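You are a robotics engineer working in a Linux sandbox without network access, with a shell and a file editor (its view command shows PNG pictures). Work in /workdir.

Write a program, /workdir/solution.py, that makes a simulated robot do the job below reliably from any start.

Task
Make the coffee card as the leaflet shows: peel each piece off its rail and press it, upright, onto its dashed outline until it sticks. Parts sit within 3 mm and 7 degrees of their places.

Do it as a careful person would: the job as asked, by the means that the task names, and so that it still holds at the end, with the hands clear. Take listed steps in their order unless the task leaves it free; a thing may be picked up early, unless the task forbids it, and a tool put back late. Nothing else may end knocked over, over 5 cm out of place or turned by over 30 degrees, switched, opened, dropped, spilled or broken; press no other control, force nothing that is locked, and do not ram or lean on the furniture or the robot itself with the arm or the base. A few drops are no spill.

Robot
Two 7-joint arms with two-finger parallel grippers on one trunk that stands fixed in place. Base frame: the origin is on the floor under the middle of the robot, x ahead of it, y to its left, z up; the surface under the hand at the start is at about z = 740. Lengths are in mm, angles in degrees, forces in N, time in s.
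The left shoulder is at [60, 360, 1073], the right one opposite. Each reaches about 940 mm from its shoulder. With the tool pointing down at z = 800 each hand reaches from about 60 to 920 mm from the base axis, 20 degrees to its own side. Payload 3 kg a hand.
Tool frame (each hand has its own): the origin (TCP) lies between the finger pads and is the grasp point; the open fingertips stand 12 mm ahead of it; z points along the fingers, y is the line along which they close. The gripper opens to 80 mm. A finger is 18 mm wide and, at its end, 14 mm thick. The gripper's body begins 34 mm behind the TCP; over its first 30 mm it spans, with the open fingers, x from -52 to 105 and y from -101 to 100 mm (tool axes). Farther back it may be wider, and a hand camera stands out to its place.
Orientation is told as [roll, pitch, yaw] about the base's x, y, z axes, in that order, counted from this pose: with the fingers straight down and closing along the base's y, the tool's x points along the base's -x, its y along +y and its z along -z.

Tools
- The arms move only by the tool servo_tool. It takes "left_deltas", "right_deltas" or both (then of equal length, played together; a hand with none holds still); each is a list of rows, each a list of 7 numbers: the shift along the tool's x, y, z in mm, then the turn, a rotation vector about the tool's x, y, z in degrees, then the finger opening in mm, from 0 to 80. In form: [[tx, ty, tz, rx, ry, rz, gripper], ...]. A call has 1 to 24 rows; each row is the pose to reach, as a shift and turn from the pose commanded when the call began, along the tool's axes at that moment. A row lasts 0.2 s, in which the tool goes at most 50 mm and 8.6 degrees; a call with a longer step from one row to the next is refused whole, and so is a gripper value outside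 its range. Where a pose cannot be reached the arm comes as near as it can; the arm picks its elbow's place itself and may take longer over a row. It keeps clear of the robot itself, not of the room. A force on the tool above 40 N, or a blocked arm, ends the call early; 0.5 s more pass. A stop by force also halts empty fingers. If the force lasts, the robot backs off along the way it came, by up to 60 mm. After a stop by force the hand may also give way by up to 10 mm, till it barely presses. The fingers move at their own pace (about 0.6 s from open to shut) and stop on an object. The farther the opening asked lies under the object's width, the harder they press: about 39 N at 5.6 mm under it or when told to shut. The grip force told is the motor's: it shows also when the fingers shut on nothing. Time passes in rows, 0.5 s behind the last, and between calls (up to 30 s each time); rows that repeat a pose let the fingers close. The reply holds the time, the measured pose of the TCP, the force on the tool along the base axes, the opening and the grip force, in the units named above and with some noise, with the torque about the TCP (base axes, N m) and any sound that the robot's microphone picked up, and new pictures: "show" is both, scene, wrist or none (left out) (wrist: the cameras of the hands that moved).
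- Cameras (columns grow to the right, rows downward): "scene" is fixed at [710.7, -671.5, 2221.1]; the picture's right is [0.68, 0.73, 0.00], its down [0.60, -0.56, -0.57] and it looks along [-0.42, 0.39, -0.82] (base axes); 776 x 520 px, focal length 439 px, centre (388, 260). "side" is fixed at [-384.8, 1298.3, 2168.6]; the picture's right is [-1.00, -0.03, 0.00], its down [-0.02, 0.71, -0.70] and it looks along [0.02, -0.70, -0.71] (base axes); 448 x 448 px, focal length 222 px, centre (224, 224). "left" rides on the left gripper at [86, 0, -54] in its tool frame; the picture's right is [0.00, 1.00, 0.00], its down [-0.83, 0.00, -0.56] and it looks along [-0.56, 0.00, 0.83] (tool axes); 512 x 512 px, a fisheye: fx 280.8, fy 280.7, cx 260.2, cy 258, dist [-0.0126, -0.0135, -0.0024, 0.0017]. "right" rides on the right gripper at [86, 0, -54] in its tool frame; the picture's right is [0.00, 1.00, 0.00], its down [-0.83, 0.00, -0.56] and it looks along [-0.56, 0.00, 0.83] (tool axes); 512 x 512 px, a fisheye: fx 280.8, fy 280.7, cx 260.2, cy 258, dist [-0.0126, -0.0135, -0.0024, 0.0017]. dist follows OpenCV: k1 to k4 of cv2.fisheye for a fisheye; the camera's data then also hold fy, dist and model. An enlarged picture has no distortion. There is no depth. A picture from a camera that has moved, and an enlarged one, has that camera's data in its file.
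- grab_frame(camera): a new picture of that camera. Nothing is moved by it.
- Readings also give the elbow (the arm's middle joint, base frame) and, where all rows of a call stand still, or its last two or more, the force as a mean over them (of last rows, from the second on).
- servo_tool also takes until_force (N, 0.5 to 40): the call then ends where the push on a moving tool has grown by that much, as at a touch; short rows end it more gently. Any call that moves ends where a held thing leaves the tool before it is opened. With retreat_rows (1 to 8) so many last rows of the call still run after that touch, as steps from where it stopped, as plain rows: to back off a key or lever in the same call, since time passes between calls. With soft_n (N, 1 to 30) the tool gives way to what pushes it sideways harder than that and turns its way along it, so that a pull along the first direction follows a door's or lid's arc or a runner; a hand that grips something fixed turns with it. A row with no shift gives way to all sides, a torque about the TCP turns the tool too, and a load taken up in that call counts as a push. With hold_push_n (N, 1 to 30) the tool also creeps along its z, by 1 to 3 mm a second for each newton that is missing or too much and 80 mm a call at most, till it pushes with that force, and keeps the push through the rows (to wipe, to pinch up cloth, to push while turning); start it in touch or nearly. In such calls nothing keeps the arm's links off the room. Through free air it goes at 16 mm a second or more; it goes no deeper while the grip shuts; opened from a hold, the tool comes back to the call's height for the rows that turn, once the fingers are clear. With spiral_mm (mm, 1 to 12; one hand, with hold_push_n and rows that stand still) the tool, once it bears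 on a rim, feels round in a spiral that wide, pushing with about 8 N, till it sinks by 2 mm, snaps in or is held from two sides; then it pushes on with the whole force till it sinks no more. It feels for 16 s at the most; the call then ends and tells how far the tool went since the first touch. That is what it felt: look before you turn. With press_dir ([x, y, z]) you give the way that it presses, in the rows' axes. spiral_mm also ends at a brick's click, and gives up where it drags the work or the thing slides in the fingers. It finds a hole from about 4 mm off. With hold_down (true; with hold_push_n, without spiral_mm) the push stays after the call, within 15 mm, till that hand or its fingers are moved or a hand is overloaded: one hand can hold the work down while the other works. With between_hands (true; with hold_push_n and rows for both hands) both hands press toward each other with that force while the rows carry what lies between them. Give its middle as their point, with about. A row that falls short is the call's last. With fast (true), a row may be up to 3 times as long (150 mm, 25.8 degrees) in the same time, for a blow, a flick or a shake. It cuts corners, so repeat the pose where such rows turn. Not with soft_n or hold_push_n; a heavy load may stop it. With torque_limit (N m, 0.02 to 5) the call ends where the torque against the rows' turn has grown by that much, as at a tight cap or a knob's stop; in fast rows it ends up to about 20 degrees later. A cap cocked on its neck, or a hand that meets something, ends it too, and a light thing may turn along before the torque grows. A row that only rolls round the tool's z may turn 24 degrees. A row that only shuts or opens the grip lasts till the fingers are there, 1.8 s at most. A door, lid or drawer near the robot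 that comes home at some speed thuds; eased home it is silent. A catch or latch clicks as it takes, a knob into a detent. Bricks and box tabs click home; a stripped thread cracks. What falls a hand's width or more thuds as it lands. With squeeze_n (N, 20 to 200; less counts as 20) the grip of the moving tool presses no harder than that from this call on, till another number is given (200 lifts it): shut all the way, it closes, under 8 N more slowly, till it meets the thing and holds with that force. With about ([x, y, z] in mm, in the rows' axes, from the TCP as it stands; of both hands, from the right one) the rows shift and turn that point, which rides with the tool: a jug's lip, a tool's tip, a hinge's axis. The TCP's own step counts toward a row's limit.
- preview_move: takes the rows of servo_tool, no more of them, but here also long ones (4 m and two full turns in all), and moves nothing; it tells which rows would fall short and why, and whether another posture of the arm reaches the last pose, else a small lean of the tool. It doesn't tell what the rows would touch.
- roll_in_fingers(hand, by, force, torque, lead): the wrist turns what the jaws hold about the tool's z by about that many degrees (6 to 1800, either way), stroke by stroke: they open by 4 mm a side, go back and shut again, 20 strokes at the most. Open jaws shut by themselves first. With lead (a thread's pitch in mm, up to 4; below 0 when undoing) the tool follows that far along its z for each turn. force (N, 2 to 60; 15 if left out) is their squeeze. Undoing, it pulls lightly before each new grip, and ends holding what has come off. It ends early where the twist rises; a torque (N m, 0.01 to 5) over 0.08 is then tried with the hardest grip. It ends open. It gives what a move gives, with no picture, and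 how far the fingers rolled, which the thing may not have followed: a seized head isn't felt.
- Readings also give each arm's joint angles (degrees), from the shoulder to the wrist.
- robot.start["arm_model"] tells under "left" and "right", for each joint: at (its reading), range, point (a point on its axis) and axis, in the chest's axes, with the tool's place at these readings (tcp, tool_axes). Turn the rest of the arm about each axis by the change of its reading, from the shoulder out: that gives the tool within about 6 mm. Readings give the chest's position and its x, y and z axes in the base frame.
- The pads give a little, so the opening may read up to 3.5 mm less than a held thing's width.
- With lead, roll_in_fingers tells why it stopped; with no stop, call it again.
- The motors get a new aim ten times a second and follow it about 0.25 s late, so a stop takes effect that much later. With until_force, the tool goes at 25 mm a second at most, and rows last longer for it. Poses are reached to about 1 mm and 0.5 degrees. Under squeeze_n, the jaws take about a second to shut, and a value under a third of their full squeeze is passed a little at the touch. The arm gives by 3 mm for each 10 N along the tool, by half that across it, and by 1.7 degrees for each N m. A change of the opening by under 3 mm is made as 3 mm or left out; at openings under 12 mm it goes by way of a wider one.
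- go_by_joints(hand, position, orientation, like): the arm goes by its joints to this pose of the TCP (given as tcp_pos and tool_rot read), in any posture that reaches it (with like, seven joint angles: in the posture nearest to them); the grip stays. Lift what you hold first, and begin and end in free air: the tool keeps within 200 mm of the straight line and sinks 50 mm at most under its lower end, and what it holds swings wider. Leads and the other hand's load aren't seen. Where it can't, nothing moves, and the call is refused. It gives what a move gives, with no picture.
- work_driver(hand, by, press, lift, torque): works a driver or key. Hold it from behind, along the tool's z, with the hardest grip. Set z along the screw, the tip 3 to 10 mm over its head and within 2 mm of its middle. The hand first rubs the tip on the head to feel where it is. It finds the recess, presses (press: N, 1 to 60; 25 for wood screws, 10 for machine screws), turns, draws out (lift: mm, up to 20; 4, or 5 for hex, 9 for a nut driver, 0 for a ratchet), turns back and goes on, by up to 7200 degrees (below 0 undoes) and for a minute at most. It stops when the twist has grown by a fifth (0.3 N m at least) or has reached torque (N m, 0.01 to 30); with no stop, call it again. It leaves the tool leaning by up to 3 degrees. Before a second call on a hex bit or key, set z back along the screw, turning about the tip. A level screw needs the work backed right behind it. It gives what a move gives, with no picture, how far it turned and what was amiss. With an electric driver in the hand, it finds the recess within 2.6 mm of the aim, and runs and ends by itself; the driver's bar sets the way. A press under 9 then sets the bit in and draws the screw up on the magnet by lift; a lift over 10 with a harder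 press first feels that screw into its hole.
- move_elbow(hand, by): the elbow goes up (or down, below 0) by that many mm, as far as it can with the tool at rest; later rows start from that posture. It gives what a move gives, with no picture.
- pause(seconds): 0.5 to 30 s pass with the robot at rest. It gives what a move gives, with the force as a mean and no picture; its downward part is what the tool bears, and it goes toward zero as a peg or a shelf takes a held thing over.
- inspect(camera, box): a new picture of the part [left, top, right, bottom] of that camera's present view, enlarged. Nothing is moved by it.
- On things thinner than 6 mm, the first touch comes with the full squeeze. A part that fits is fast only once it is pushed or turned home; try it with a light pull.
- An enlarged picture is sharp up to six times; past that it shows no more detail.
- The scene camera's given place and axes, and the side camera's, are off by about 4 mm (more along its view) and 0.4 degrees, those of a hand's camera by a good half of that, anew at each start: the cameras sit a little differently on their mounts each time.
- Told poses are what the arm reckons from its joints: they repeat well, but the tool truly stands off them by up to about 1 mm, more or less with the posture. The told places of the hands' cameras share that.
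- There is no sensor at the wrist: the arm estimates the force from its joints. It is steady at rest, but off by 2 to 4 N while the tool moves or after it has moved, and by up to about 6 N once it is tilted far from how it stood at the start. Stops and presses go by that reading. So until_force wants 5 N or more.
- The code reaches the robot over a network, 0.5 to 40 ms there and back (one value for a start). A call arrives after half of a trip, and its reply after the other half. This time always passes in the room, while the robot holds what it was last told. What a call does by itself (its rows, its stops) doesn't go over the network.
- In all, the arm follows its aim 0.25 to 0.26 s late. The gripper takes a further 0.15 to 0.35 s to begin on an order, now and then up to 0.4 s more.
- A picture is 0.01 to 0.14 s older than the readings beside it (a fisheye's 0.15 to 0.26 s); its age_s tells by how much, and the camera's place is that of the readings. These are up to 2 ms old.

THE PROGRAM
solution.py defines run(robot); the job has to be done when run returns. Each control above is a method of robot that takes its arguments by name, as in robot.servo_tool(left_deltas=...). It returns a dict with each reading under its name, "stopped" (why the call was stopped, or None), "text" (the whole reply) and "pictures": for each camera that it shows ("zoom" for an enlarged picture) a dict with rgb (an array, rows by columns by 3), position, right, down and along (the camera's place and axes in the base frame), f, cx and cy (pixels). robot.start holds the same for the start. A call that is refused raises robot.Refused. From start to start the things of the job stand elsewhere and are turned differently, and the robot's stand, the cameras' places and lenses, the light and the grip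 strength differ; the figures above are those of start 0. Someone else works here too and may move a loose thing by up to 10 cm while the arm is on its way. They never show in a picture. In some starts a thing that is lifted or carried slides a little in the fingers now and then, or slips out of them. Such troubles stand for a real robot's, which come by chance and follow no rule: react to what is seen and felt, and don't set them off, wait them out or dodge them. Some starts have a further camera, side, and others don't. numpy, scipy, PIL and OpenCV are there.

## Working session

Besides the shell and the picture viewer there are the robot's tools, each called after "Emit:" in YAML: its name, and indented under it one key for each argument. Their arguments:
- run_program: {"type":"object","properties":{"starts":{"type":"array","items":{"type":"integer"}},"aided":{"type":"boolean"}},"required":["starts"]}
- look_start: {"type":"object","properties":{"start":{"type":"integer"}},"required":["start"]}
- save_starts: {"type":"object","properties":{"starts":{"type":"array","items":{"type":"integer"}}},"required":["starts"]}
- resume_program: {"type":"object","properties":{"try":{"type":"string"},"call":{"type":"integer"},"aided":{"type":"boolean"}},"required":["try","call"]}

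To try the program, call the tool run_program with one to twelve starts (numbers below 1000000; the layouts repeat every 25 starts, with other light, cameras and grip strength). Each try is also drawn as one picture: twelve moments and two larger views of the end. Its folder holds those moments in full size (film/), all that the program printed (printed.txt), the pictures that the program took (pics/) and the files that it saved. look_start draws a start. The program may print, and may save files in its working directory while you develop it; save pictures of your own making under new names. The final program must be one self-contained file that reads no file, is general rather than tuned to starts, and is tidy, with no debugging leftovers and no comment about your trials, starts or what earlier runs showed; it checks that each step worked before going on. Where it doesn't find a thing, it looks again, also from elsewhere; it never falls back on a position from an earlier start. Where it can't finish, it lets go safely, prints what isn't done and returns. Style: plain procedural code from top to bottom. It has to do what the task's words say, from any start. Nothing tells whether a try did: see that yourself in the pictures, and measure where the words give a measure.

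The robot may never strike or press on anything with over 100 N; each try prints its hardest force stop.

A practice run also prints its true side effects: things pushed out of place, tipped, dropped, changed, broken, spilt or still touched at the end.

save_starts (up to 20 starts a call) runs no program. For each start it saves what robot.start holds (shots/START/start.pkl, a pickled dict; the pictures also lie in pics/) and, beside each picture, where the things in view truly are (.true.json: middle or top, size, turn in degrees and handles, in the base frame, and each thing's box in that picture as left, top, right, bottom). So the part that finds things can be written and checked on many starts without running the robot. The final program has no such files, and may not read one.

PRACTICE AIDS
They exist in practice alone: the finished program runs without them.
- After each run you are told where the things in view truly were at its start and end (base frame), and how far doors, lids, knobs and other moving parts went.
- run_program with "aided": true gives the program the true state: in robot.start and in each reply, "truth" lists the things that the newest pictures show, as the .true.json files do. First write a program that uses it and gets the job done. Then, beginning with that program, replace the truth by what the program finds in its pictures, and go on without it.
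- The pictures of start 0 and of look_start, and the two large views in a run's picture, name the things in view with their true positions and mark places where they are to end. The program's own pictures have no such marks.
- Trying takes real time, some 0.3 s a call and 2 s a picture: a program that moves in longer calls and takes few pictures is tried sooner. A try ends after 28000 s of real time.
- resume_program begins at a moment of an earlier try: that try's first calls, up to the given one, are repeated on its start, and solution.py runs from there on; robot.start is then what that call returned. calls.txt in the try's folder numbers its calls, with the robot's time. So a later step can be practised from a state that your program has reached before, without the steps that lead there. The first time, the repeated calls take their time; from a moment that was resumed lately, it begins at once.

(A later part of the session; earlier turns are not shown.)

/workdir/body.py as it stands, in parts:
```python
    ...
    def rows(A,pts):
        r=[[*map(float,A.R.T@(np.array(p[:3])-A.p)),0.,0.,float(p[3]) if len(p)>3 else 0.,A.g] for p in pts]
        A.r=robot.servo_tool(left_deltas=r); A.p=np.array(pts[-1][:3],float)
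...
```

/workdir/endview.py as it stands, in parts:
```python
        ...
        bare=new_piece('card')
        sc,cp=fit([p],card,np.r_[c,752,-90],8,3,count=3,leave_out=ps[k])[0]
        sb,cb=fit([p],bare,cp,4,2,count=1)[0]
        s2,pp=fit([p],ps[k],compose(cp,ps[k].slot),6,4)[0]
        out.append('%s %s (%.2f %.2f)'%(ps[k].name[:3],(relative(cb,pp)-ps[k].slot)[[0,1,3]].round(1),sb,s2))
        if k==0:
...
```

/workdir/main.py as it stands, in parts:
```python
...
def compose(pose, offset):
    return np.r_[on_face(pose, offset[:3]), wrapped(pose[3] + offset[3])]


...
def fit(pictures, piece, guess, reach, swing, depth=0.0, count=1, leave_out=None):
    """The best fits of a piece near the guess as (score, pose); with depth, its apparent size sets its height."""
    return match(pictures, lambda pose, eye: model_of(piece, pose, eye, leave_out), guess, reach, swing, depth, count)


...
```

View /workdir/my/a.png

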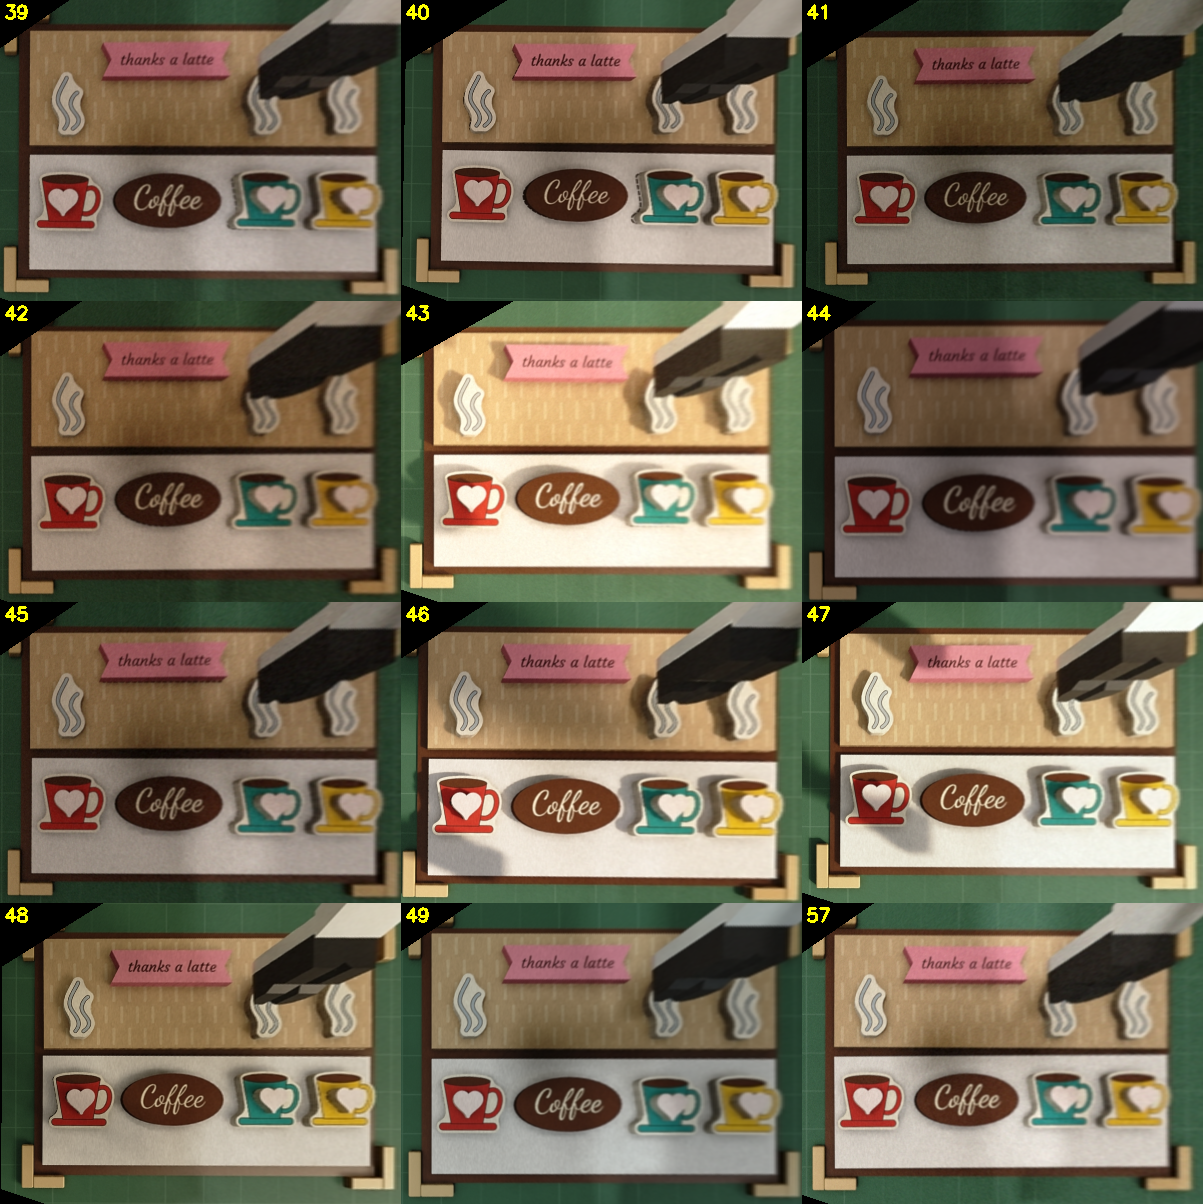

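```bash
cd /workdir && python3 - <<'E'
s=open('endview.py').read()
s=s.replace("""        sc,cp=fit([p],card,np.r_[c,752,-90],8,3,count=3,leave_out=ps[k])[0]
        sb,cb=fit([p],bare,cp,4,2,count=1)[0]
        s2,pp=fit([p],ps[k],compose(cp,ps[k].slot),6,4)[0]
""","""        sc,cp=fit([p],card,np.r_[c,752,-90],14,3,depth=9,count=3)[0]
        sb,cb=fit([p],bare,cp,3.5,1.5,count=3)[0]
        s2,pp=fit([p],ps[k],compose(cp,ps[k].slot),4,3,count=3)[0]
""")
open('endview.py','w').write(s)
E
python3 endview.py 107
```

```text
39 zooms 90 wide 3 whi [0.2 0.3 0.2] (0.78 0.67) tan [ 0.5 -0.5 -0.1] (0.75 0.82)
40 zooms 86 wide 3 whi [ 0.6  0.4 -0.2] (0.79 0.74) tan [ 0.2 -0.1  0.3] (0.79 0.81)
41 zooms 84 wide 3 whi [ 0.4 -0.3 -0. ] (0.68 0.76) tan [ 0.7 -0.3 -0.1] (0.68 0.90)
42 zooms 84 wide 4 whi [-0.2  1.   0.7] (0.77 0.71) tan [ 0.1  0.1 -0.2] (0.73 0.80)
43 zooms 91 wide 5 whi [0.6 0.3 0.5] (0.80 0.68) tan [-0.2 -0.2  0.4] (0.75 0.80)
44 zooms 95 wide 4 whi [-0.2 -0.  -0.1] (0.76 0.72) tan [ 0.2 -0.2 -0.1] (0.75 0.83)
45 zooms 84 wide 3 whi [ 0.5  0.  -0.1] (0.77 0.75) tan [ 0.  -0.   0.4] (0.76 0.74)
46 zooms 100 wide 6 whi [ 1.  -0.4 -0. ] (0.75 0.72) tan [ 0.1 -0.  -0.1] (0.75 0.79)
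47 zooms 84 wide 4 whi [ 0.7  0.2 -0.1] (0.77 0.68) tan [ 1.2 -0.  -0. ] (0.76 0.80)
48 zooms 85 wide 4 whi [0.3 0.9 0.4] (0.76 0.72) tan [0.2 0.3 0.3] (0.76 0.91)
49 zooms 91 wide 4 whi [-0.2  0.2 -0.4] (0.83 0.75) tan [ 0.4  0.2 -0.2] (0.77 0.84)
57 zooms 86 wide 4 whi [-1.   0.4  0.6] (0.81 0.70) tan [ 0.1 -0.2 -0.1] (0.80 0.84)
```

View /workdir/my/a.png

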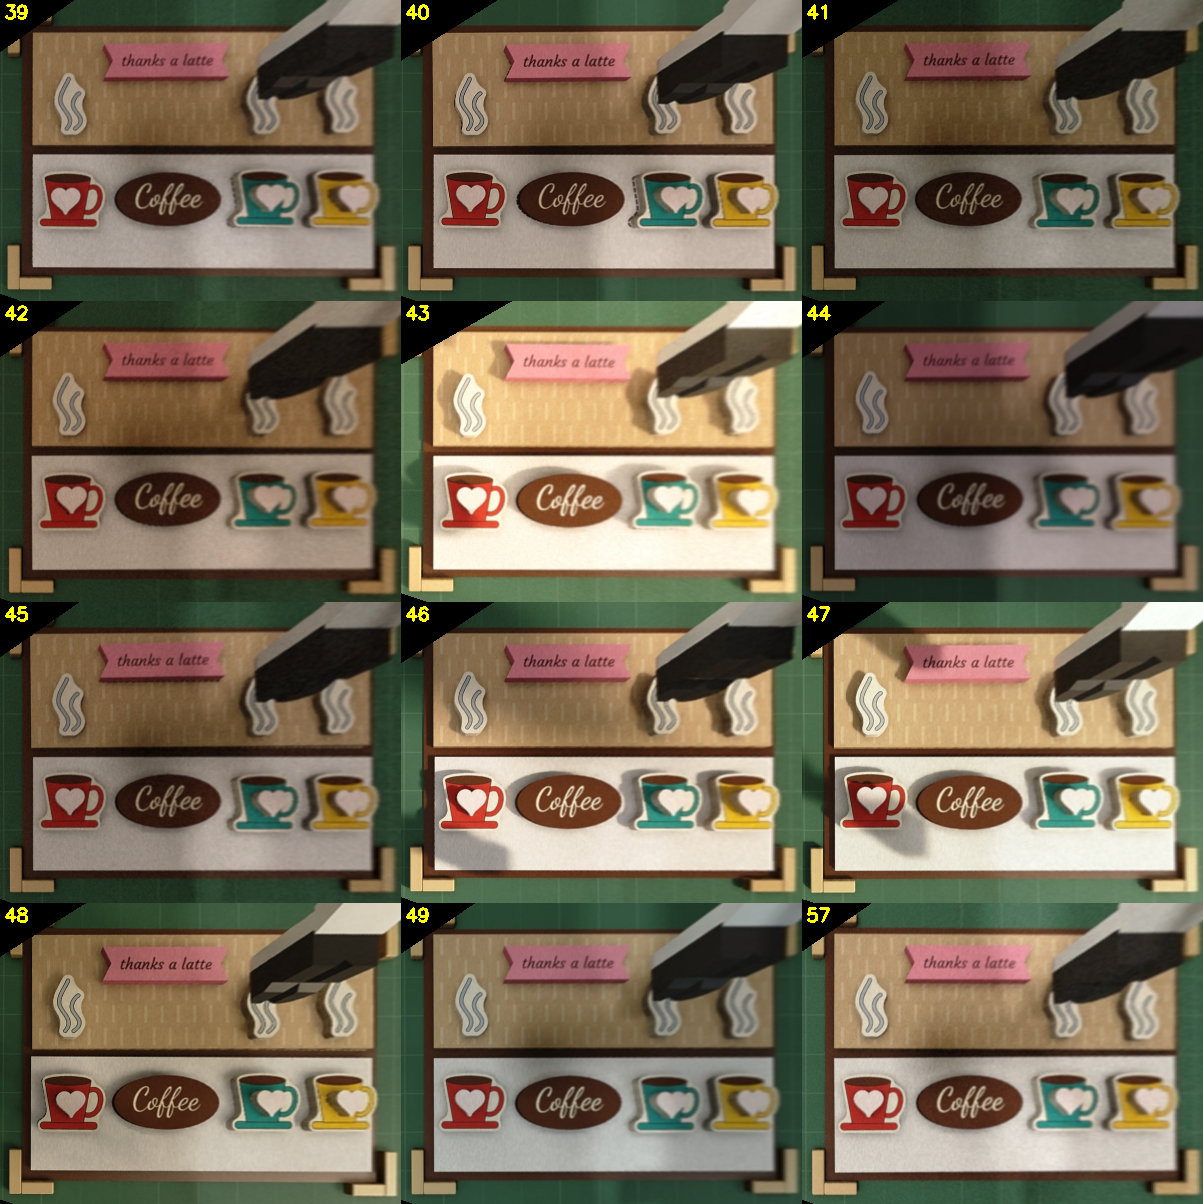

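```bash
cd /workdir && cat > resurv.py <<'E'
import glob,sys,cv2,numpy as np
run=sys.argv[1]; rows=[]
for d in sorted(glob.glob(f'runs/{run}_start*')):
    fs=sorted([f for f in glob.glob(d+'/pics/*.png') if '/000_' not in f],key=lambda f:int(f.split('/')[-1].split('_')[0]))
    n=[int(f.split('/')[-1].split('_')[0]) for f in fs]
    sv=[i for i in range(1,len(fs)-6) if 'zoom' not in fs[i] and all('zoom' in f for f in fs[i+1:i+7]) and n[i+6]-n[i]<=8]
    print(d,[n[i] for i in sv],[n[i] for i,f in enumerate(fs) if 'zoom' not in f])
    for i in sv[1:]:
        j=i
        while 'zoom' not in fs[j]: j-=1
        ims=[cv2.resize(cv2.rotate(cv2.imread(fs[k]),cv2.ROTATE_180),(300,300),interpolation=cv2.INTER_AREA) for k in (j-1,j,i,i+7)]
        cv2.putText(ims[0],d.split('start')[1],(4,20),0,.7,(0,255,255),2); rows.append(np.hstack(ims))
if rows: cv2.imwrite('my/a.png',np.vstack(rows))
E
python3 resurv.py 107
```

```text
runs/107_start39 [5] [1, 2, 5]
runs/107_start40 [6] [1, 2, 6]
runs/107_start41 [6] [1, 2, 6]
runs/107_start42 [8] [1, 2, 6, 8]
runs/107_start43 [8, 246] [1, 2, 6, 8, 246]
runs/107_start44 [5, 557] [1, 2, 5, 557]
runs/107_start45 [6] [1, 2, 6]
runs/107_start46 [8, 122, 550] [1, 2, 6, 8, 122, 550]
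runs/107_start47 [8] [1, 2, 6, 8]
runs/107_start48 [8] [1, 2, 5, 8]
runs/107_start49 [6, 32] [1, 2, 6, 32]
runs/107_start57 [8] [1, 2, 6, 8]
```

View /workdir/my/a.png

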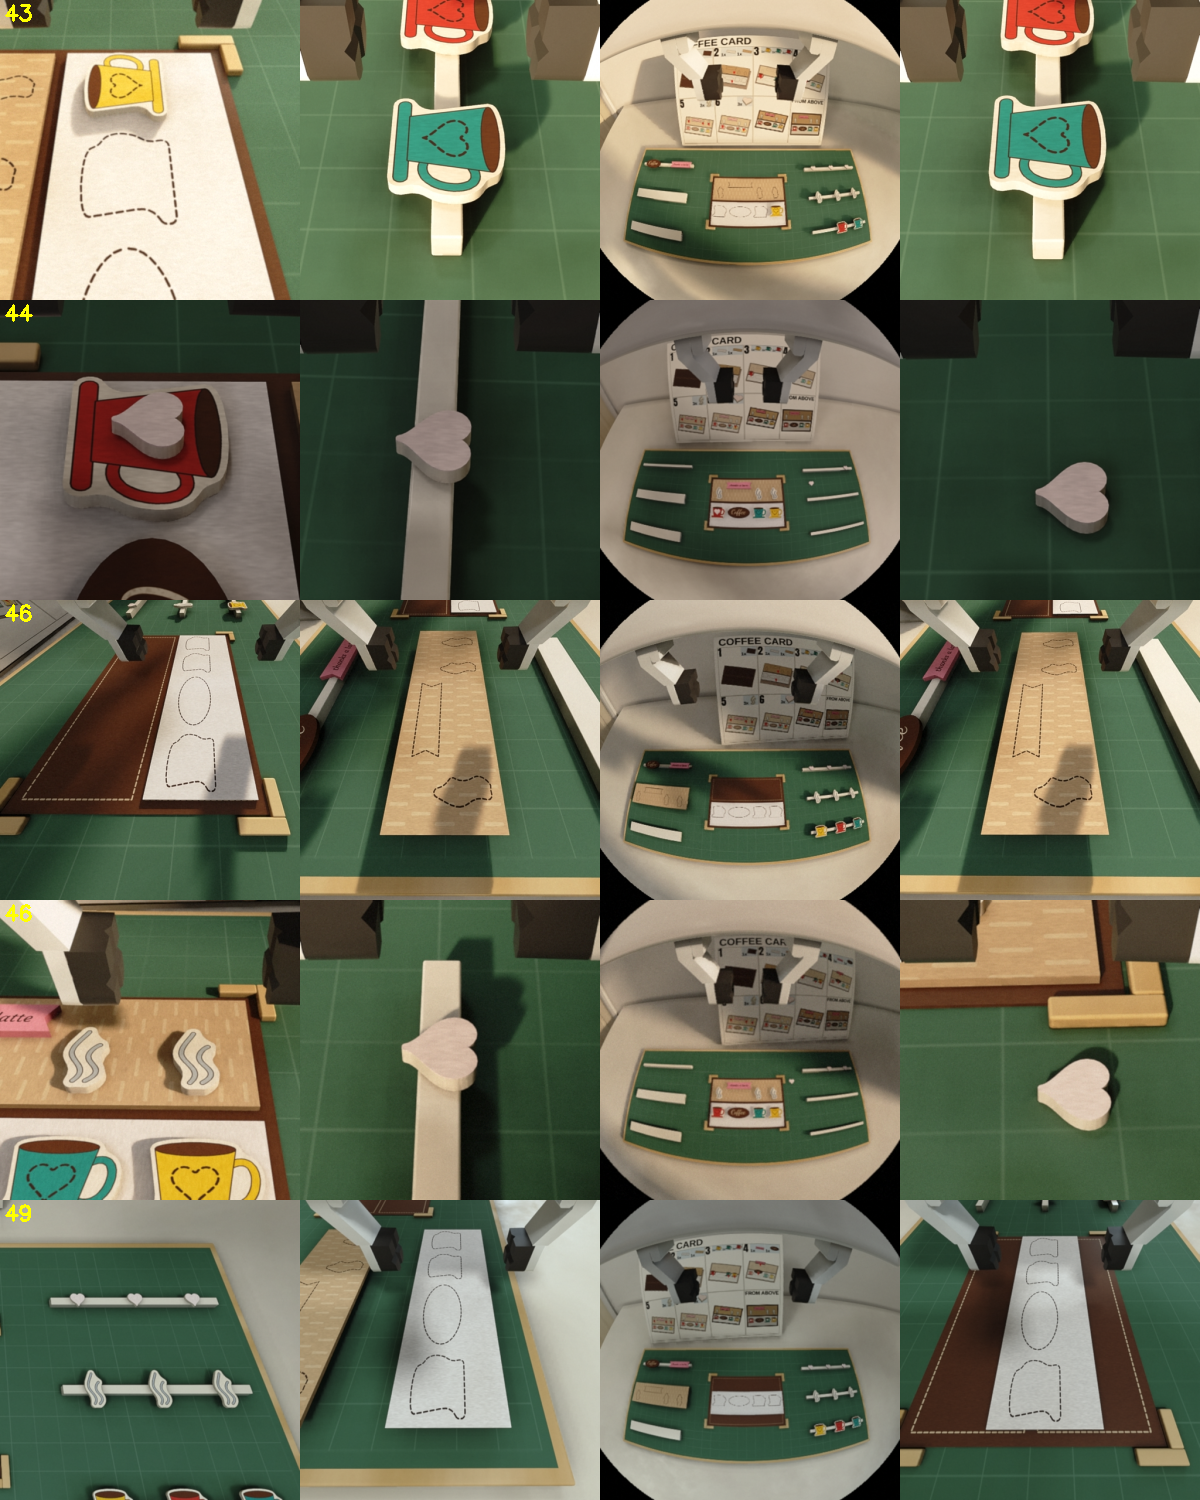

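Emit:
run_program:
  starts: [50,51,52,53,54,55,56,58,59,60,61,62]

```text
start 50: the program ran to its end; ended at 1155 s after 893 calls; force stops 0; side effects: none; picture: runs/108_start50/film.png
truly, at the start (base frame, mm): tan ribbed panel middle [680.0, 285.0, 760.0], turned -90.0 degrees; white lower panel middle [585.0, 285.0, 760.0], turned -90.0 degrees; red cup cutout middle [595.0, -165.0, 761.0], turned -90.0 degrees; steam cutout middle [680.0, -166.0, 761.0], turned -90.0 degrees; small heart cutout middle [760.0, -165.0, 761.0], turned -90.0 degrees; teal cup cutout middle [595.0, -220.0, 761.0], turned -90.0 degrees; steam cutout middle [680.0, -221.0, 761.0], turned -90.0 degrees; small heart cutout middle [760.0, -220.0, 761.0], turned -90.0 degrees; yellow cup cutout middle [595.0, -110.0, 761.0], turned -90.0 degrees; steam cutout middle [680.0, -111.0, 761.0], turned -90.0 degrees; small heart cutout middle [760.0, -110.0, 761.0], turned -90.0 degrees; oval coffee label middle [770.0, 330.0, 761.0], turned -90.0 degrees; pink greeting banner middle [770.0, 240.0, 761.0], turned -90.0 degrees; green project board middle [680.0, 60.0, 749.0], turned -90.0 degrees; large brown card middle [680.0, 60.0, 751.0], turned -90.0 degrees
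truly, at the end (base frame, mm): tan ribbed panel middle [711.0, 61.0, 753.0], turned -90.0 degrees; white lower panel middle [650.0, 61.0, 753.0], turned -90.0 degrees; red cup cutout middle [655.0, 127.0, 755.0], turned -90.0 degrees; steam cutout middle [703.0, 35.0, 755.0], turned -88.0 degrees; small heart cutout middle [656.0, 35.0, 758.0], turned -88.0 degrees; teal cup cutout middle [656.0, 33.0, 755.0], turned -90.0 degrees; steam cutout middle [702.0, -3.0, 755.0], turned -89.0 degrees; small heart cutout middle [656.0, -2.0, 758.0], turned -89.0 degrees; yellow cup cutout middle [656.0, -4.0, 755.0], turned -90.0 degrees; steam cutout middle [701.0, 127.0, 755.0], turned -90.0 degrees; small heart cutout middle [654.0, 129.0, 758.0], turned -89.0 degrees; oval coffee label middle [656.0, 81.0, 755.0], turned -90.0 degrees; pink greeting banner middle [723.0, 81.0, 755.0], turned -89.0 degrees
Not done: the tan panel sticks off its outline.

start 51: the program ran to its end; ended at 1059 s after 868 calls; force stops 0; side effects: none; picture: runs/108_start51/film.png
truly, at the start (base frame, mm): tan ribbed panel middle [680.0, 385.0, 760.0], turned -90.0 degrees; white lower panel middle [585.0, 385.0, 760.0], turned -90.0 degrees; red cup cutout middle [595.0, -65.0, 761.0], turned -90.0 degrees; steam cutout middle [680.0, -66.0, 761.0], turned -90.0 degrees; small heart cutout middle [760.0, -65.0, 761.0], turned -90.0 degrees; teal cup cutout middle [595.0, -120.0, 761.0], turned -90.0 degrees; steam cutout middle [680.0, -121.0, 761.0], turned -90.0 degrees; small heart cutout middle [760.0, -120.0, 761.0], turned -90.0 degrees; yellow cup cutout middle [595.0, -10.0, 761.0], turned -90.0 degrees; steam cutout middle [680.0, -11.0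, 761.0], turned -90.0 degrees; small heart cutout middle [760.0, -10.0, 761.0], turned -90.0 degrees; oval coffee label middle [770.0, 430.0, 761.0], turned -90.0 degrees; pink greeting banner middle [770.0, 340.0, 761.0], turned -90.0 degrees; large brown card middle [680.0, 160.0, 751.0], turned -90.0 degrees; green project board middle [680.0, 160.0, 749.0], turned -90.0 degrees
truly, at the end (base frame, mm): tan ribbed panel middle [709.0, 161.0, 753.0], turned -90.0 degrees; white lower panel middle [648.0, 160.0, 753.0], turned -90.0 degrees; red cup cutout middle [654.0, 225.0, 755.0], turned -90.0 degrees; steam cutout middle [699.0, 135.0, 755.0], turned -91.0 degrees; small heart cutout middle [653.0, 134.0, 758.0], turned -89.0 degrees; teal cup cutout middle [653.0, 132.0, 755.0], turned -90.0 degrees; steam cutout middle [700.0, 98.0, 755.0], turned -90.0 degrees; small heart cutout middle [653.0, 97.0, 758.0], turned -90.0 degrees; yellow cup cutout middle [653.0, 96.0, 755.0], turned -90.0 degrees; steam cutout middle [701.0, 228.0, 755.0], turned -91.0 degrees; small heart cutout middle [654.0, 228.0, 758.0], turned -90.0 degrees; oval coffee label middle [654.0, 179.0, 755.0], turned -91.0 degrees; pink greeting banner middle [721.0, 182.0, 755.0], turned -90.0 degrees; stamped yellow t-shirt middle [531.0, -780.0, 742.0], its own corners (two of the hem, then the upper outer ends) [[300.0, -613.0, 742.0], [300.0, -946.0, 742.0], [646.0, -1032.0, 743.0], [646.0, -528.0, 743.0]], the middle of its top edge [734.0, -780.0, 742.0], 100% lying open

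start 52: the program ran to its end; ended at 1081 s after 843 calls; force stops 0; side effects: none; picture: runs/108_start52/film.png
truly, at the start (base frame, mm): tan ribbed panel middle [680.0, 285.0, 760.0], turned -90.0 degrees; white lower panel middle [585.0, 285.0, 760.0], turned -90.0 degrees; red cup cutout middle [595.0, -165.0, 761.0], turned -90.0 degrees; steam cutout middle [680.0, -166.0, 761.0], turned -90.0 degrees; small heart cutout middle [760.0, -165.0, 761.0], turned -90.0 degrees; teal cup cutout middle [595.0, -220.0, 761.0], turned -90.0 degrees; steam cutout middle [680.0, -221.0, 761.0], turned -90.0 degrees; small heart cutout middle [760.0, -220.0, 761.0], turned -90.0 degrees; yellow cup cutout middle [595.0, -110.0, 761.0], turned -90.0 degrees; steam cutout middle [680.0, -111.0, 761.0], turned -90.0 degrees; small heart cutout middle [760.0, -110.0, 761.0], turned -90.0 degrees; oval coffee label middle [770.0, 330.0, 761.0], turned -90.0 degrees; pink greeting banner middle [770.0, 240.0, 761.0], turned -90.0 degrees; stamped yellow t-shirt middle [532.0, -880.0, 742.0], its own corners (two of the hem, then the upper outer ends) [[300.0, -713.0, 742.0], [300.0, -1046.0, 742.0], [646.0, -1132.0, 743.0], [646.0, -627.0, 743.0]], the middle of its top edge [734.0, -880.0, 742.0], 100% lying open; large brown card middle [680.0, 60.0, 751.0], turned -90.0 degrees; green project board middle [680.0, 60.0, 749.0], turned -90.0 degrees
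truly, at the end (base frame, mm): tan ribbed panel middle [708.0, 60.0, 753.0], turned -90.0 degrees; white lower panel middle [647.0, 62.0, 753.0], turned -91.0 degrees; red cup cutout middle [654.0, 127.0, 755.0], turned -91.0 degrees; steam cutout middle [699.0, 33.0, 755.0], turned -89.0 degrees; small heart cutout middle [652.0, 35.0, 758.0], turned -90.0 degrees; teal cup cutout middle [653.0, 33.0, 755.0], turned -91.0 degrees; steam cutout middle [699.0, -4.0, 755.0], turned -90.0 degrees; small heart cutout middle [652.0, -2.0, 758.0], turned -90.0 degrees; yellow cup cutout middle [652.0, -3.0, 755.0], turned -91.0 degrees; steam cutout middle [700.0, 126.0, 755.0], turned -90.0 degrees; small heart cutout middle [654.0, 129.0, 758.0], turned -90.0 degrees; oval coffee label middle [653.0, 80.0, 755.0], turned -91.0 degrees; pink greeting banner middle [720.0, 80.0, 755.0], turned -90.0 degrees

start 53: the program ran to its end; ended at 1118 s after 868 calls; force stops 0; side effects: none; picture: runs/108_start53/film.png
truly, at the start (base frame, mm): tan ribbed panel middle [730.0, 235.0, 760.0], turned -90.0 degrees; white lower panel middle [635.0, 235.0, 760.0], turned -90.0 degrees; red cup cutout middle [645.0, -215.0, 761.0], turned -90.0 degrees; steam cutout middle [730.0, -216.0, 761.0], turned -90.0 degrees; small heart cutout middle [810.0, -215.0, 761.0], turned -90.0 degrees; teal cup cutout middle [645.0, -270.0, 761.0], turned -90.0 degrees; steam cutout middle [730.0, -271.0, 761.0], turned -90.0 degrees; small heart cutout middle [810.0, -270.0, 761.0], turned -90.0 degrees; yellow cup cutout middle [645.0, -160.0, 761.0], turned -90.0 degrees; steam cutout middle [730.0, -161.0, 761.0], turned -90.0 degrees; small heart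 cutout middle [810.0, -160.0, 761.0], turned -90.0 degrees; oval coffee label middle [820.0, 280.0, 761.0], turned -90.0 degrees; pink greeting banner middle [820.0, 190.0, 761.0], turned -90.0 degrees; large brown card middle [730.0, 10.0, 751.0], turned -90.0 degrees; green project board middle [730.0, 10.0, 749.0], turned -90.0 degrees; coffee card leaflet middle [1009.0, 45.0, 873.0], turned -93.0 degrees
truly, at the end (base frame, mm): tan ribbed panel middle [760.0, 11.0, 753.0], turned -90.0 degrees; white lower panel middle [699.0, 11.0, 753.0], turned -90.0 degrees; red cup cutout middle [704.0, 76.0, 755.0], turned -90.0 degrees; steam cutout middle [750.0, -16.0, 755.0], turned -90.0 degrees; small heart cutout middle [704.0, -16.0, 758.0], turned -89.0 degrees; teal cup cutout middle [705.0, -17.0, 755.0], turned -90.0 degrees; steam cutout middle [751.0, -52.0, 755.0], turned -90.0 degrees; small heart cutout middle [704.0, -54.0, 758.0], turned -89.0 degrees; yellow cup cutout middle [705.0, -54.0, 755.0], turned -90.0 degrees; steam cutout middle [750.0, 77.0, 755.0], turned -90.0 degrees; small heart cutout middle [703.0, 77.0, 758.0], turned -89.0 degrees; oval coffee label middle [705.0, 30.0, 755.0], turned -90.0 degrees; pink greeting banner middle [772.0, 30.0, 755.0], turned -89.0 degrees

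start 54: the program ran to its end; ended at 1131 s after 883 calls; force stops 0; side effects: none; picture: runs/108_start54/film.png
truly, at the start (base frame, mm): tan ribbed panel middle [730.0, 285.0, 760.0], turned -90.0 degrees; white lower panel middle [635.0, 285.0, 760.0], turned -90.0 degrees; red cup cutout middle [645.0, -165.0, 761.0], turned -90.0 degrees; steam cutout middle [730.0, -166.0, 761.0], turned -90.0 degrees; teal cup cutout middle [645.0, -220.0, 761.0], turned -90.0 degrees; steam cutout middle [730.0, -221.0, 761.0], turned -90.0 degrees; yellow cup cutout middle [645.0, -110.0, 761.0], turned -90.0 degrees; steam cutout middle [730.0, -111.0, 761.0], turned -90.0 degrees; oval coffee label middle [820.0, 330.0, 761.0], turned -90.0 degrees; pink greeting banner middle [820.0, 240.0, 761.0], turned -90.0 degrees; large brown card middle [730.0, 60.0, 751.0], turned -90.0 degrees; green project board middle [730.0, 60.0, 749.0], turned -90.0 degrees
truly, at the end (base frame, mm): tan ribbed panel middle [760.0, 60.0, 753.0], turned -90.0 degrees; white lower panel middle [698.0, 59.0, 753.0], turned -90.0 degrees; red cup cutout middle [704.0, 124.0, 755.0], turned -90.0 degrees; steam cutout middle [750.0, 33.0, 755.0], turned -89.0 degrees; small heart cutout middle [704.0, 33.0, 758.0], turned -90.0 degrees; teal cup cutout middle [705.0, 31.0, 755.0], turned -90.0 degrees; steam cutout middle [752.0, -5.0, 755.0], turned -89.0 degrees; small heart cutout middle [704.0, -5.0, 758.0], turned -90.0 degrees; yellow cup cutout middle [704.0, -6.0, 755.0], turned -90.0 degrees; steam cutout middle [751.0, 126.0, 755.0], turned -90.0 degrees; small heart cutout middle [703.0, 127.0, 758.0], turned -90.0 degrees; oval coffee label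 middle [704.0, 78.0, 755.0], turned -90.0 degrees; pink greeting banner middle [771.0, 79.0, 755.0], turned -89.0 degrees

start 55: the program ran to its end; ended at 1115 s after 881 calls; force stops 0; side effects: none; picture: runs/108_start55/film.png
truly, at the start (base frame, mm): tan ribbed panel middle [680.0, 285.0, 760.0], turned -90.0 degrees; white lower panel middle [585.0, 285.0, 760.0], turned -90.0 degrees; red cup cutout middle [595.0, -165.0, 761.0], turned -90.0 degrees; steam cutout middle [680.0, -166.0, 761.0], turned -90.0 degrees; small heart cutout middle [760.0, -165.0, 761.0], turned -90.0 degrees; teal cup cutout middle [595.0, -220.0, 761.0], turned -90.0 degrees; steam cutout middle [680.0, -221.0, 761.0], turned -90.0 degrees; small heart cutout middle [760.0, -220.0, 761.0], turned -90.0 degrees; yellow cup cutout middle [595.0, -110.0, 761.0], turned -90.0 degrees; steam cutout middle [680.0, -111.0, 761.0], turned -90.0 degrees; small heart cutout middle [760.0, -110.0, 761.0], turned -90.0 degrees; oval coffee label middle [770.0, 330.0, 761.0], turned -90.0 degrees; pink greeting banner middle [770.0, 240.0, 761.0], turned -90.0 degrees; large brown card middle [680.0, 60.0, 751.0], turned -90.0 degrees; green project board middle [680.0, 60.0, 749.0], turned -90.0 degrees; coffee card leaflet middle [966.0, 75.0, 873.0], turned -88.0 degrees
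truly, at the end (base frame, mm): tan ribbed panel middle [711.0, 61.0, 753.0], turned -91.0 degrees; white lower panel middle [649.0, 61.0, 753.0], turned -91.0 degrees; red cup cutout middle [656.0, 126.0, 755.0], turned -91.0 degrees; steam cutout middle [702.0, 35.0, 755.0], turned -91.0 degrees; small heart cutout middle [654.0, 34.0, 758.0], turned -89.0 degrees; teal cup cutout middle [654.0, 32.0, 755.0], turned -91.0 degrees; steam cutout middle [702.0, -2.0, 755.0], turned -91.0 degrees; small heart cutout middle [653.0, -2.0, 758.0], turned -90.0 degrees; yellow cup cutout middle [654.0, -4.0, 755.0], turned -91.0 degrees; steam cutout middle [703.0, 127.0, 755.0], turned -91.0 degrees; small heart cutout middle [655.0, 128.0, 758.0], turned -91.0 degrees; oval coffee label middle [654.0, 80.0, 755.0], turned -91.0 degrees; pink greeting banner middle [723.0, 81.0, 755.0], turned -91.0 degrees

start 56: the program ran to its end; ended at 1132 s after 879 calls; force stops 0; side effects: none; picture: runs/108_start56/film.png
truly, at the start (base frame, mm): tan ribbed panel middle [680.0, 285.0, 760.0], turned -90.0 degrees; white lower panel middle [585.0, 285.0, 760.0], turned -90.0 degrees; red cup cutout middle [595.0, -165.0, 761.0], turned -90.0 degrees; steam cutout middle [680.0, -166.0, 761.0], turned -90.0 degrees; small heart cutout middle [760.0, -165.0, 761.0], turned -90.0 degrees; teal cup cutout middle [595.0, -220.0, 761.0], turned -90.0 degrees; steam cutout middle [680.0, -221.0, 761.0], turned -90.0 degrees; small heart cutout middle [760.0, -220.0, 761.0], turned -90.0 degrees; yellow cup cutout middle [595.0, -110.0, 761.0], turned -90.0 degrees; steam cutout middle [680.0, -111.0, 761.0], turned -90.0 degrees; small heart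 cutout middle [760.0, -110.0, 761.0], turned -90.0 degrees; oval coffee label middle [770.0, 330.0, 761.0], turned -90.0 degrees; pink greeting banner middle [770.0, 240.0, 761.0], turned -90.0 degrees; large brown card middle [680.0, 60.0, 751.0], turned -90.0 degrees; green project board middle [680.0, 60.0, 749.0], turned -90.0 degrees
truly, at the end (base frame, mm): tan ribbed panel middle [708.0, 59.0, 753.0], turned -90.0 degrees; white lower panel middle [648.0, 59.0, 753.0], turned -90.0 degrees; red cup cutout middle [654.0, 124.0, 755.0], turned -91.0 degrees; steam cutout middle [700.0, 32.0, 755.0], turned -90.0 degrees; small heart cutout middle [654.0, 32.0, 758.0], turned -90.0 degrees; teal cup cutout middle [654.0, 30.0, 755.0], turned -90.0 degrees; steam cutout middle [698.0, -6.0, 755.0], turned -90.0 degrees; small heart cutout middle [652.0, -5.0, 758.0], turned -90.0 degrees; yellow cup cutout middle [653.0, -6.0, 755.0], turned -91.0 degrees; steam cutout middle [700.0, 125.0, 755.0], turned -90.0 degrees; small heart cutout middle [654.0, 126.0, 758.0], turned -91.0 degrees; oval coffee label middle [653.0, 78.0, 755.0], turned -90.0 degrees; pink greeting banner middle [720.0, 78.0, 755.0], turned -90.0 degrees

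start 58: the program ran to its end; ended at 1175 s after 891 calls; force stops 0; side effects: none; picture: runs/108_start58/film.png
truly, at the start (base frame, mm): tan ribbed panel middle [680.0, 285.0, 760.0], turned -90.0 degrees; white lower panel middle [585.0, 285.0, 760.0], turned -90.0 degrees; red cup cutout middle [595.0, -165.0, 761.0], turned -90.0 degrees; steam cutout middle [680.0, -166.0, 761.0], turned -90.0 degrees; teal cup cutout middle [595.0, -220.0, 761.0], turned -90.0 degrees; steam cutout middle [680.0, -221.0, 761.0], turned -90.0 degrees; small heart cutout middle [760.0, -220.0, 761.0], turned -90.0 degrees; yellow cup cutout middle [595.0, -110.0, 761.0], turned -90.0 degrees; steam cutout middle [680.0, -111.0, 761.0], turned -90.0 degrees; oval coffee label middle [770.0, 330.0, 761.0], turned -90.0 degrees; pink greeting banner middle [770.0, 240.0, 761.0], turned -90.0 degrees; large brown card middle [680.0, 60.0, 751.0], turned -90.0 degrees; green project board middle [680.0, 60.0, 749.0], turned -90.0 degrees
truly, at the end (base frame, mm): tan ribbed panel middle [710.0, 62.0, 753.0], turned -91.0 degrees; white lower panel middle [649.0, 61.0, 753.0], turned -91.0 degrees; red cup cutout middle [655.0, 126.0, 755.0], turned -91.0 degrees; steam cutout middle [700.0, 35.0, 755.0], turned -91.0 degrees; small heart cutout middle [654.0, 35.0, 758.0], turned -91.0 degrees; teal cup cutout middle [654.0, 33.0, 755.0], turned -91.0 degrees; steam cutout middle [700.0, -3.0, 755.0], turned -91.0 degrees; small heart cutout middle [653.0, -3.0, 758.0], turned -91.0 degrees; yellow cup cutout middle [654.0, -4.0, 755.0], turned -91.0 degrees; steam cutout middle [702.0, 127.0, 755.0], turned -91.0 degrees; small heart cutout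 middle [655.0, 129.0, 758.0], turned -91.0 degrees; oval coffee label middle [655.0, 80.0, 755.0], turned -90.0 degrees; pink greeting banner middle [723.0, 82.0, 755.0], turned -90.0 degrees

start 59: the program ran to its end; ended at 1035 s after 840 calls; force stops 0; side effects: none; picture: runs/108_start59/film.png
truly, at the start (base frame, mm): tan ribbed panel middle [680.0, 335.0, 760.0], turned -90.0 degrees; white lower panel middle [585.0, 335.0, 760.0], turned -90.0 degrees; red cup cutout middle [595.0, -115.0, 761.0], turned -90.0 degrees; steam cutout middle [680.0, -116.0, 761.0], turned -90.0 degrees; teal cup cutout middle [595.0, -170.0, 761.0], turned -90.0 degrees; steam cutout middle [680.0, -171.0, 761.0], turned -90.0 degrees; small heart cutout middle [760.0, -170.0, 761.0], turned -90.0 degrees; yellow cup cutout middle [595.0, -60.0, 761.0], turned -90.0 degrees; steam cutout middle [680.0, -61.0, 761.0], turned -90.0 degrees; oval coffee label middle [770.0, 380.0, 761.0], turned -90.0 degrees; pink greeting banner middle [770.0, 290.0, 761.0], turned -90.0 degrees; large brown card middle [680.0, 110.0, 751.0], turned -90.0 degrees; green project board middle [680.0, 110.0, 749.0], turned -90.0 degrees
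truly, at the end (base frame, mm): tan ribbed panel middle [711.0, 110.0, 753.0], turned -90.0 degrees; white lower panel middle [651.0, 110.0, 753.0], turned -90.0 degrees; red cup cutout middle [656.0, 175.0, 755.0], turned -90.0 degrees; steam cutout middle [702.0, 84.0, 755.0], turned -90.0 degrees; small heart cutout middle [656.0, 83.0, 758.0], turned -88.0 degrees; teal cup cutout middle [657.0, 82.0, 755.0], turned -90.0 degrees; steam cutout middle [702.0, 46.0, 755.0], turned -90.0 degrees; small heart cutout middle [656.0, 46.0, 758.0], turned -90.0 degrees; yellow cup cutout middle [657.0, 44.0, 755.0], turned -91.0 degrees; steam cutout middle [703.0, 177.0, 755.0], turned -90.0 degrees; small heart cutout middle [656.0, 176.0, 758.0], turned -90.0 degrees; oval coffee label middle [657.0, 128.0, 755.0], turned -90.0 degrees; pink greeting banner middle [723.0, 130.0, 755.0], turned -90.0 degrees; stamped yellow t-shirt middle [531.0, -830.0, 742.0], its own corners (two of the hem, then the upper outer ends) [[300.0, -663.0, 742.0], [300.0, -996.0, 742.0], [646.0, -1082.0, 743.0], [646.0, -578.0, 743.0]], the middle of its top edge [734.0, -830.0, 742.0], 100% lying open

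start 60: the program ran to its end; ended at 1039 s after 841 calls; force stops 0; side effects: none; picture: runs/108_start60/film.png
truly, at the start (base frame, mm): tan ribbed panel middle [680.0, 335.0, 760.0], turned -90.0 degrees; white lower panel middle [585.0, 335.0, 760.0], turned -90.0 degrees; red cup cutout middle [595.0, -115.0, 761.0], turned -90.0 degrees; steam cutout middle [680.0, -116.0, 761.0], turned -90.0 degrees; teal cup cutout middle [595.0, -170.0, 761.0], turned -90.0 degrees; steam cutout middle [680.0, -171.0, 761.0], turned -90.0 degrees; yellow cup cutout middle [595.0, -60.0, 761.0], turned -90.0 degrees; steam cutout middle [680.0, -61.0, 761.0], turned -90.0 degrees; oval coffee label middle [770.0, 380.0, 761.0], turned -90.0 degrees; pink greeting banner middle [770.0, 290.0, 761.0], turned -90.0 degrees; large brown card middle [680.0, 110.0, 751.0], turned -90.0 degrees; green project board middle [680.0, 110.0, 749.0], turned -90.0 degrees
truly, at the end (base frame, mm): tan ribbed panel middle [712.0, 112.0, 753.0], turned -91.0 degrees; white lower panel middle [651.0, 112.0, 753.0], turned -90.0 degrees; red cup cutout middle [657.0, 178.0, 755.0], turned -90.0 degrees; steam cutout middle [703.0, 86.0, 755.0], turned -90.0 degrees; small heart cutout middle [656.0, 86.0, 758.0], turned -89.0 degrees; teal cup cutout middle [657.0, 84.0, 755.0], turned -91.0 degrees; steam cutout middle [702.0, 48.0, 755.0], turned -90.0 degrees; small heart cutout middle [655.0, 49.0, 758.0], turned -90.0 degrees; yellow cup cutout middle [656.0, 48.0, 755.0], turned -90.0 degrees; steam cutout middle [704.0, 178.0, 755.0], turned -91.0 degrees; small heart cutout middle [656.0, 180.0, 758.0], turned -90.0 degrees; oval coffee label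 middle [656.0, 132.0, 755.0], turned -90.0 degrees; pink greeting banner middle [724.0, 132.0, 755.0], turned -90.0 degrees; stamped yellow t-shirt middle [532.0, -830.0, 742.0], its own corners (two of the hem, then the upper outer ends) [[300.0, -663.0, 742.0], [300.0, -996.0, 742.0], [646.0, -1082.0, 743.0], [646.0, -577.0, 743.0]], the middle of its top edge [734.0, -830.0, 742.0], 100% lying open

start 61: the program ran to its end; ended at 1037 s after 827 calls; force stops 0; side effects: none; picture: runs/108_start61/film.png
truly, at the start (base frame, mm): tan ribbed panel middle [680.0, 235.0, 760.0], turned -90.0 degrees; white lower panel middle [585.0, 235.0, 760.0], turned -90.0 degrees; red cup cutout middle [595.0, -215.0, 761.0], turned -90.0 degrees; steam cutout middle [680.0, -216.0, 761.0], turned -90.0 degrees; teal cup cutout middle [595.0, -270.0, 761.0], turned -90.0 degrees; steam cutout middle [680.0, -271.0, 761.0], turned -90.0 degrees; yellow cup cutout middle [595.0, -160.0, 761.0], turned -90.0 degrees; steam cutout middle [680.0, -161.0, 761.0], turned -90.0 degrees; oval coffee label middle [770.0, 280.0, 761.0], turned -90.0 degrees; pink greeting banner middle [770.0, 190.0, 761.0], turned -90.0 degrees; large brown card middle [680.0, 10.0, 751.0], turned -90.0 degrees; green project board middle [680.0, 10.0, 749.0], turned -90.0 degrees
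truly, at the end (base frame, mm): tan ribbed panel middle [711.0, 10.0, 753.0], turned -91.0 degrees; white lower panel middle [651.0, 10.0, 753.0], turned -90.0 degrees; red cup cutout middle [657.0, 75.0, 755.0], turned -91.0 degrees; steam cutout middle [702.0, -17.0, 755.0], turned -91.0 degrees; small heart cutout middle [657.0, -17.0, 758.0], turned -89.0 degrees; teal cup cutout middle [657.0, -19.0, 755.0], turned -90.0 degrees; steam cutout middle [703.0, -54.0, 755.0], turned -91.0 degrees; small heart cutout middle [656.0, -53.0, 758.0], turned -91.0 degrees; yellow cup cutout middle [656.0, -55.0, 755.0], turned -91.0 degrees; steam cutout middle [703.0, 77.0, 755.0], turned -91.0 degrees; small heart cutout middle [658.0, 76.0, 758.0], turned -92.0 degrees; oval coffee label middle [656.0, 28.0, 755.0], turned -90.0 degrees; pink greeting banner middle [724.0, 30.0, 755.0], turned -89.0 degrees

start 62: the program ran to its end; ended at 1188 s after 901 calls; force stops 0; side effects: none; picture: runs/108_start62/film.png
truly, at the start (base frame, mm): tan ribbed panel middle [730.0, 285.0, 760.0], turned -90.0 degrees; white lower panel middle [635.0, 285.0, 760.0], turned -90.0 degrees; red cup cutout middle [645.0, -165.0, 761.0], turned -90.0 degrees; steam cutout middle [730.0, -165.0, 761.0], turned -90.0 degrees; teal cup cutout middle [645.0, -220.0, 761.0], turned -90.0 degrees; steam cutout middle [730.0, -220.0, 761.0], turned -90.0 degrees; yellow cup cutout middle [645.0, -110.0, 761.0], turned -90.0 degrees; steam cutout middle [730.0, -110.0, 761.0], turned -90.0 degrees; oval coffee label middle [820.0, 330.0, 761.0], turned -90.0 degrees; pink greeting banner middle [820.0, 240.0, 761.0], turned -90.0 degrees; large brown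 card middle [730.0, 60.0, 751.0], turned -90.0 degrees; green project board middle [730.0, 60.0, 749.0], turned -90.0 degrees
truly, at the end (base frame, mm): tan ribbed panel middle [760.0, 62.0, 753.0], turned -90.0 degrees; white lower panel middle [699.0, 62.0, 753.0], turned -90.0 degrees; red cup cutout middle [706.0, 129.0, 755.0], turned -91.0 degrees; steam cutout middle [751.0, 35.0, 755.0], turned -90.0 degrees; small heart cutout middle [704.0, 35.0, 758.0], turned -89.0 degrees; teal cup cutout middle [705.0, 34.0, 755.0], turned -90.0 degrees; steam cutout middle [752.0, -2.0, 755.0], turned -91.0 degrees; small heart cutout middle [704.0, -1.0, 758.0], turned -90.0 degrees; yellow cup cutout middle [705.0, -3.0, 755.0], turned -90.0 degrees; steam cutout middle [752.0, 128.0, 755.0], turned -90.0 degrees; small heart cutout middle [705.0, 131.0, 758.0], turned -90.0 degrees; oval coffee label middle [705.0, 81.0, 755.0], turned -89.0 degrees; pink greeting banner middle [773.0, 81.0, 755.0], turned -89.0 degrees
```

Emit:
save_starts:
  starts: [39,40,41,42,43,44,45,46,47,48,49,50,51,52,53,54,55,56,57,58]

```text
shots/39: start.pkl, pics/000_scene.true.json, pics/000_right.true.json, pics/000_left.true.json, pics/000_side.true.json
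shots/40: start.pkl, pics/000_scene.true.json, pics/000_right.true.json, pics/000_left.true.json, pics/000_side.true.json
shots/41: start.pkl, pics/000_scene.true.json, pics/000_right.true.json, pics/000_left.true.json, pics/000_side.true.json
shots/42: start.pkl, pics/000_scene.true.json, pics/000_right.true.json, pics/000_left.true.json, pics/000_side.true.json
shots/43: start.pkl, pics/000_scene.true.json, pics/000_right.true.json, pics/000_left.true.json, pics/000_side.true.json
shots/44: start.pkl, pics/000_scene.true.json, pics/000_right.true.json, pics/000_left.true.json, pics/000_side.true.json
shots/45: start.pkl, pics/000_scene.true.json, pics/000_right.true.json, pics/000_left.true.json, pics/000_side.true.json
shots/46: start.pkl, pics/000_scene.true.json, pics/000_right.true.json, pics/000_left.true.json, pics/000_side.true.json
shots/47: start.pkl, pics/000_scene.true.json, pics/000_right.true.json, pics/000_left.true.json, pics/000_side.true.json
shots/48: start.pkl, pics/000_scene.true.json, pics/000_right.true.json, pics/000_left.true.json, pics/000_side.true.json
shots/49: start.pkl, pics/000_scene.true.json, pics/000_right.true.json, pics/000_left.true.json, pics/000_side.true.json
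shots/50: start.pkl, pics/000_scene.true.json, pics/000_right.true.json, pics/000_left.true.json, pics/000_side.true.json
shots/51: start.pkl, pics/000_scene.true.json, pics/000_right.true.json, pics/000_left.true.json, pics/000_side.true.json
shots/52: start.pkl, pics/000_scene.true.json, pics/000_right.true.json, pics/000_left.true.json, pics/000_side.true.json
shots/53: start.pkl, pics/000_scene.true.json, pics/000_right.true.json, pics/000_left.true.json, pics/000_side.true.json
shots/54: start.pkl, pics/000_scene.true.json, pics/000_right.true.json, pics/000_left.true.json, pics/000_side.true.json
shots/55: start.pkl, pics/000_scene.true.json, pics/000_right.true.json, pics/000_left.true.json, pics/000_side.true.json
shots/56: start.pkl, pics/000_scene.true.json, pics/000_right.true.json, pics/000_left.true.json, pics/000_side.true.json
shots/57: start.pkl, pics/000_scene.true.json, pics/000_right.true.json, pics/000_left.true.json, pics/000_side.true.json
shots/58: start.pkl, pics/000_scene.true.json, pics/000_right.true.json, pics/000_left.true.json, pics/000_side.true.json
```

Emit:
save_starts:
  starts: [59,60,61,62]

```text
shots/59: start.pkl, pics/000_scene.true.json, pics/000_right.true.json, pics/000_left.true.json, pics/000_side.true.json
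shots/60: start.pkl, pics/000_scene.true.json, pics/000_right.true.json, pics/000_left.true.json, pics/000_side.true.json
shots/61: start.pkl, pics/000_scene.true.json, pics/000_right.true.json, pics/000_left.true.json, pics/000_side.true.json
shots/62: start.pkl, pics/000_scene.true.json, pics/000_right.true.json, pics/000_left.true.json, pics/000_side.true.json
```

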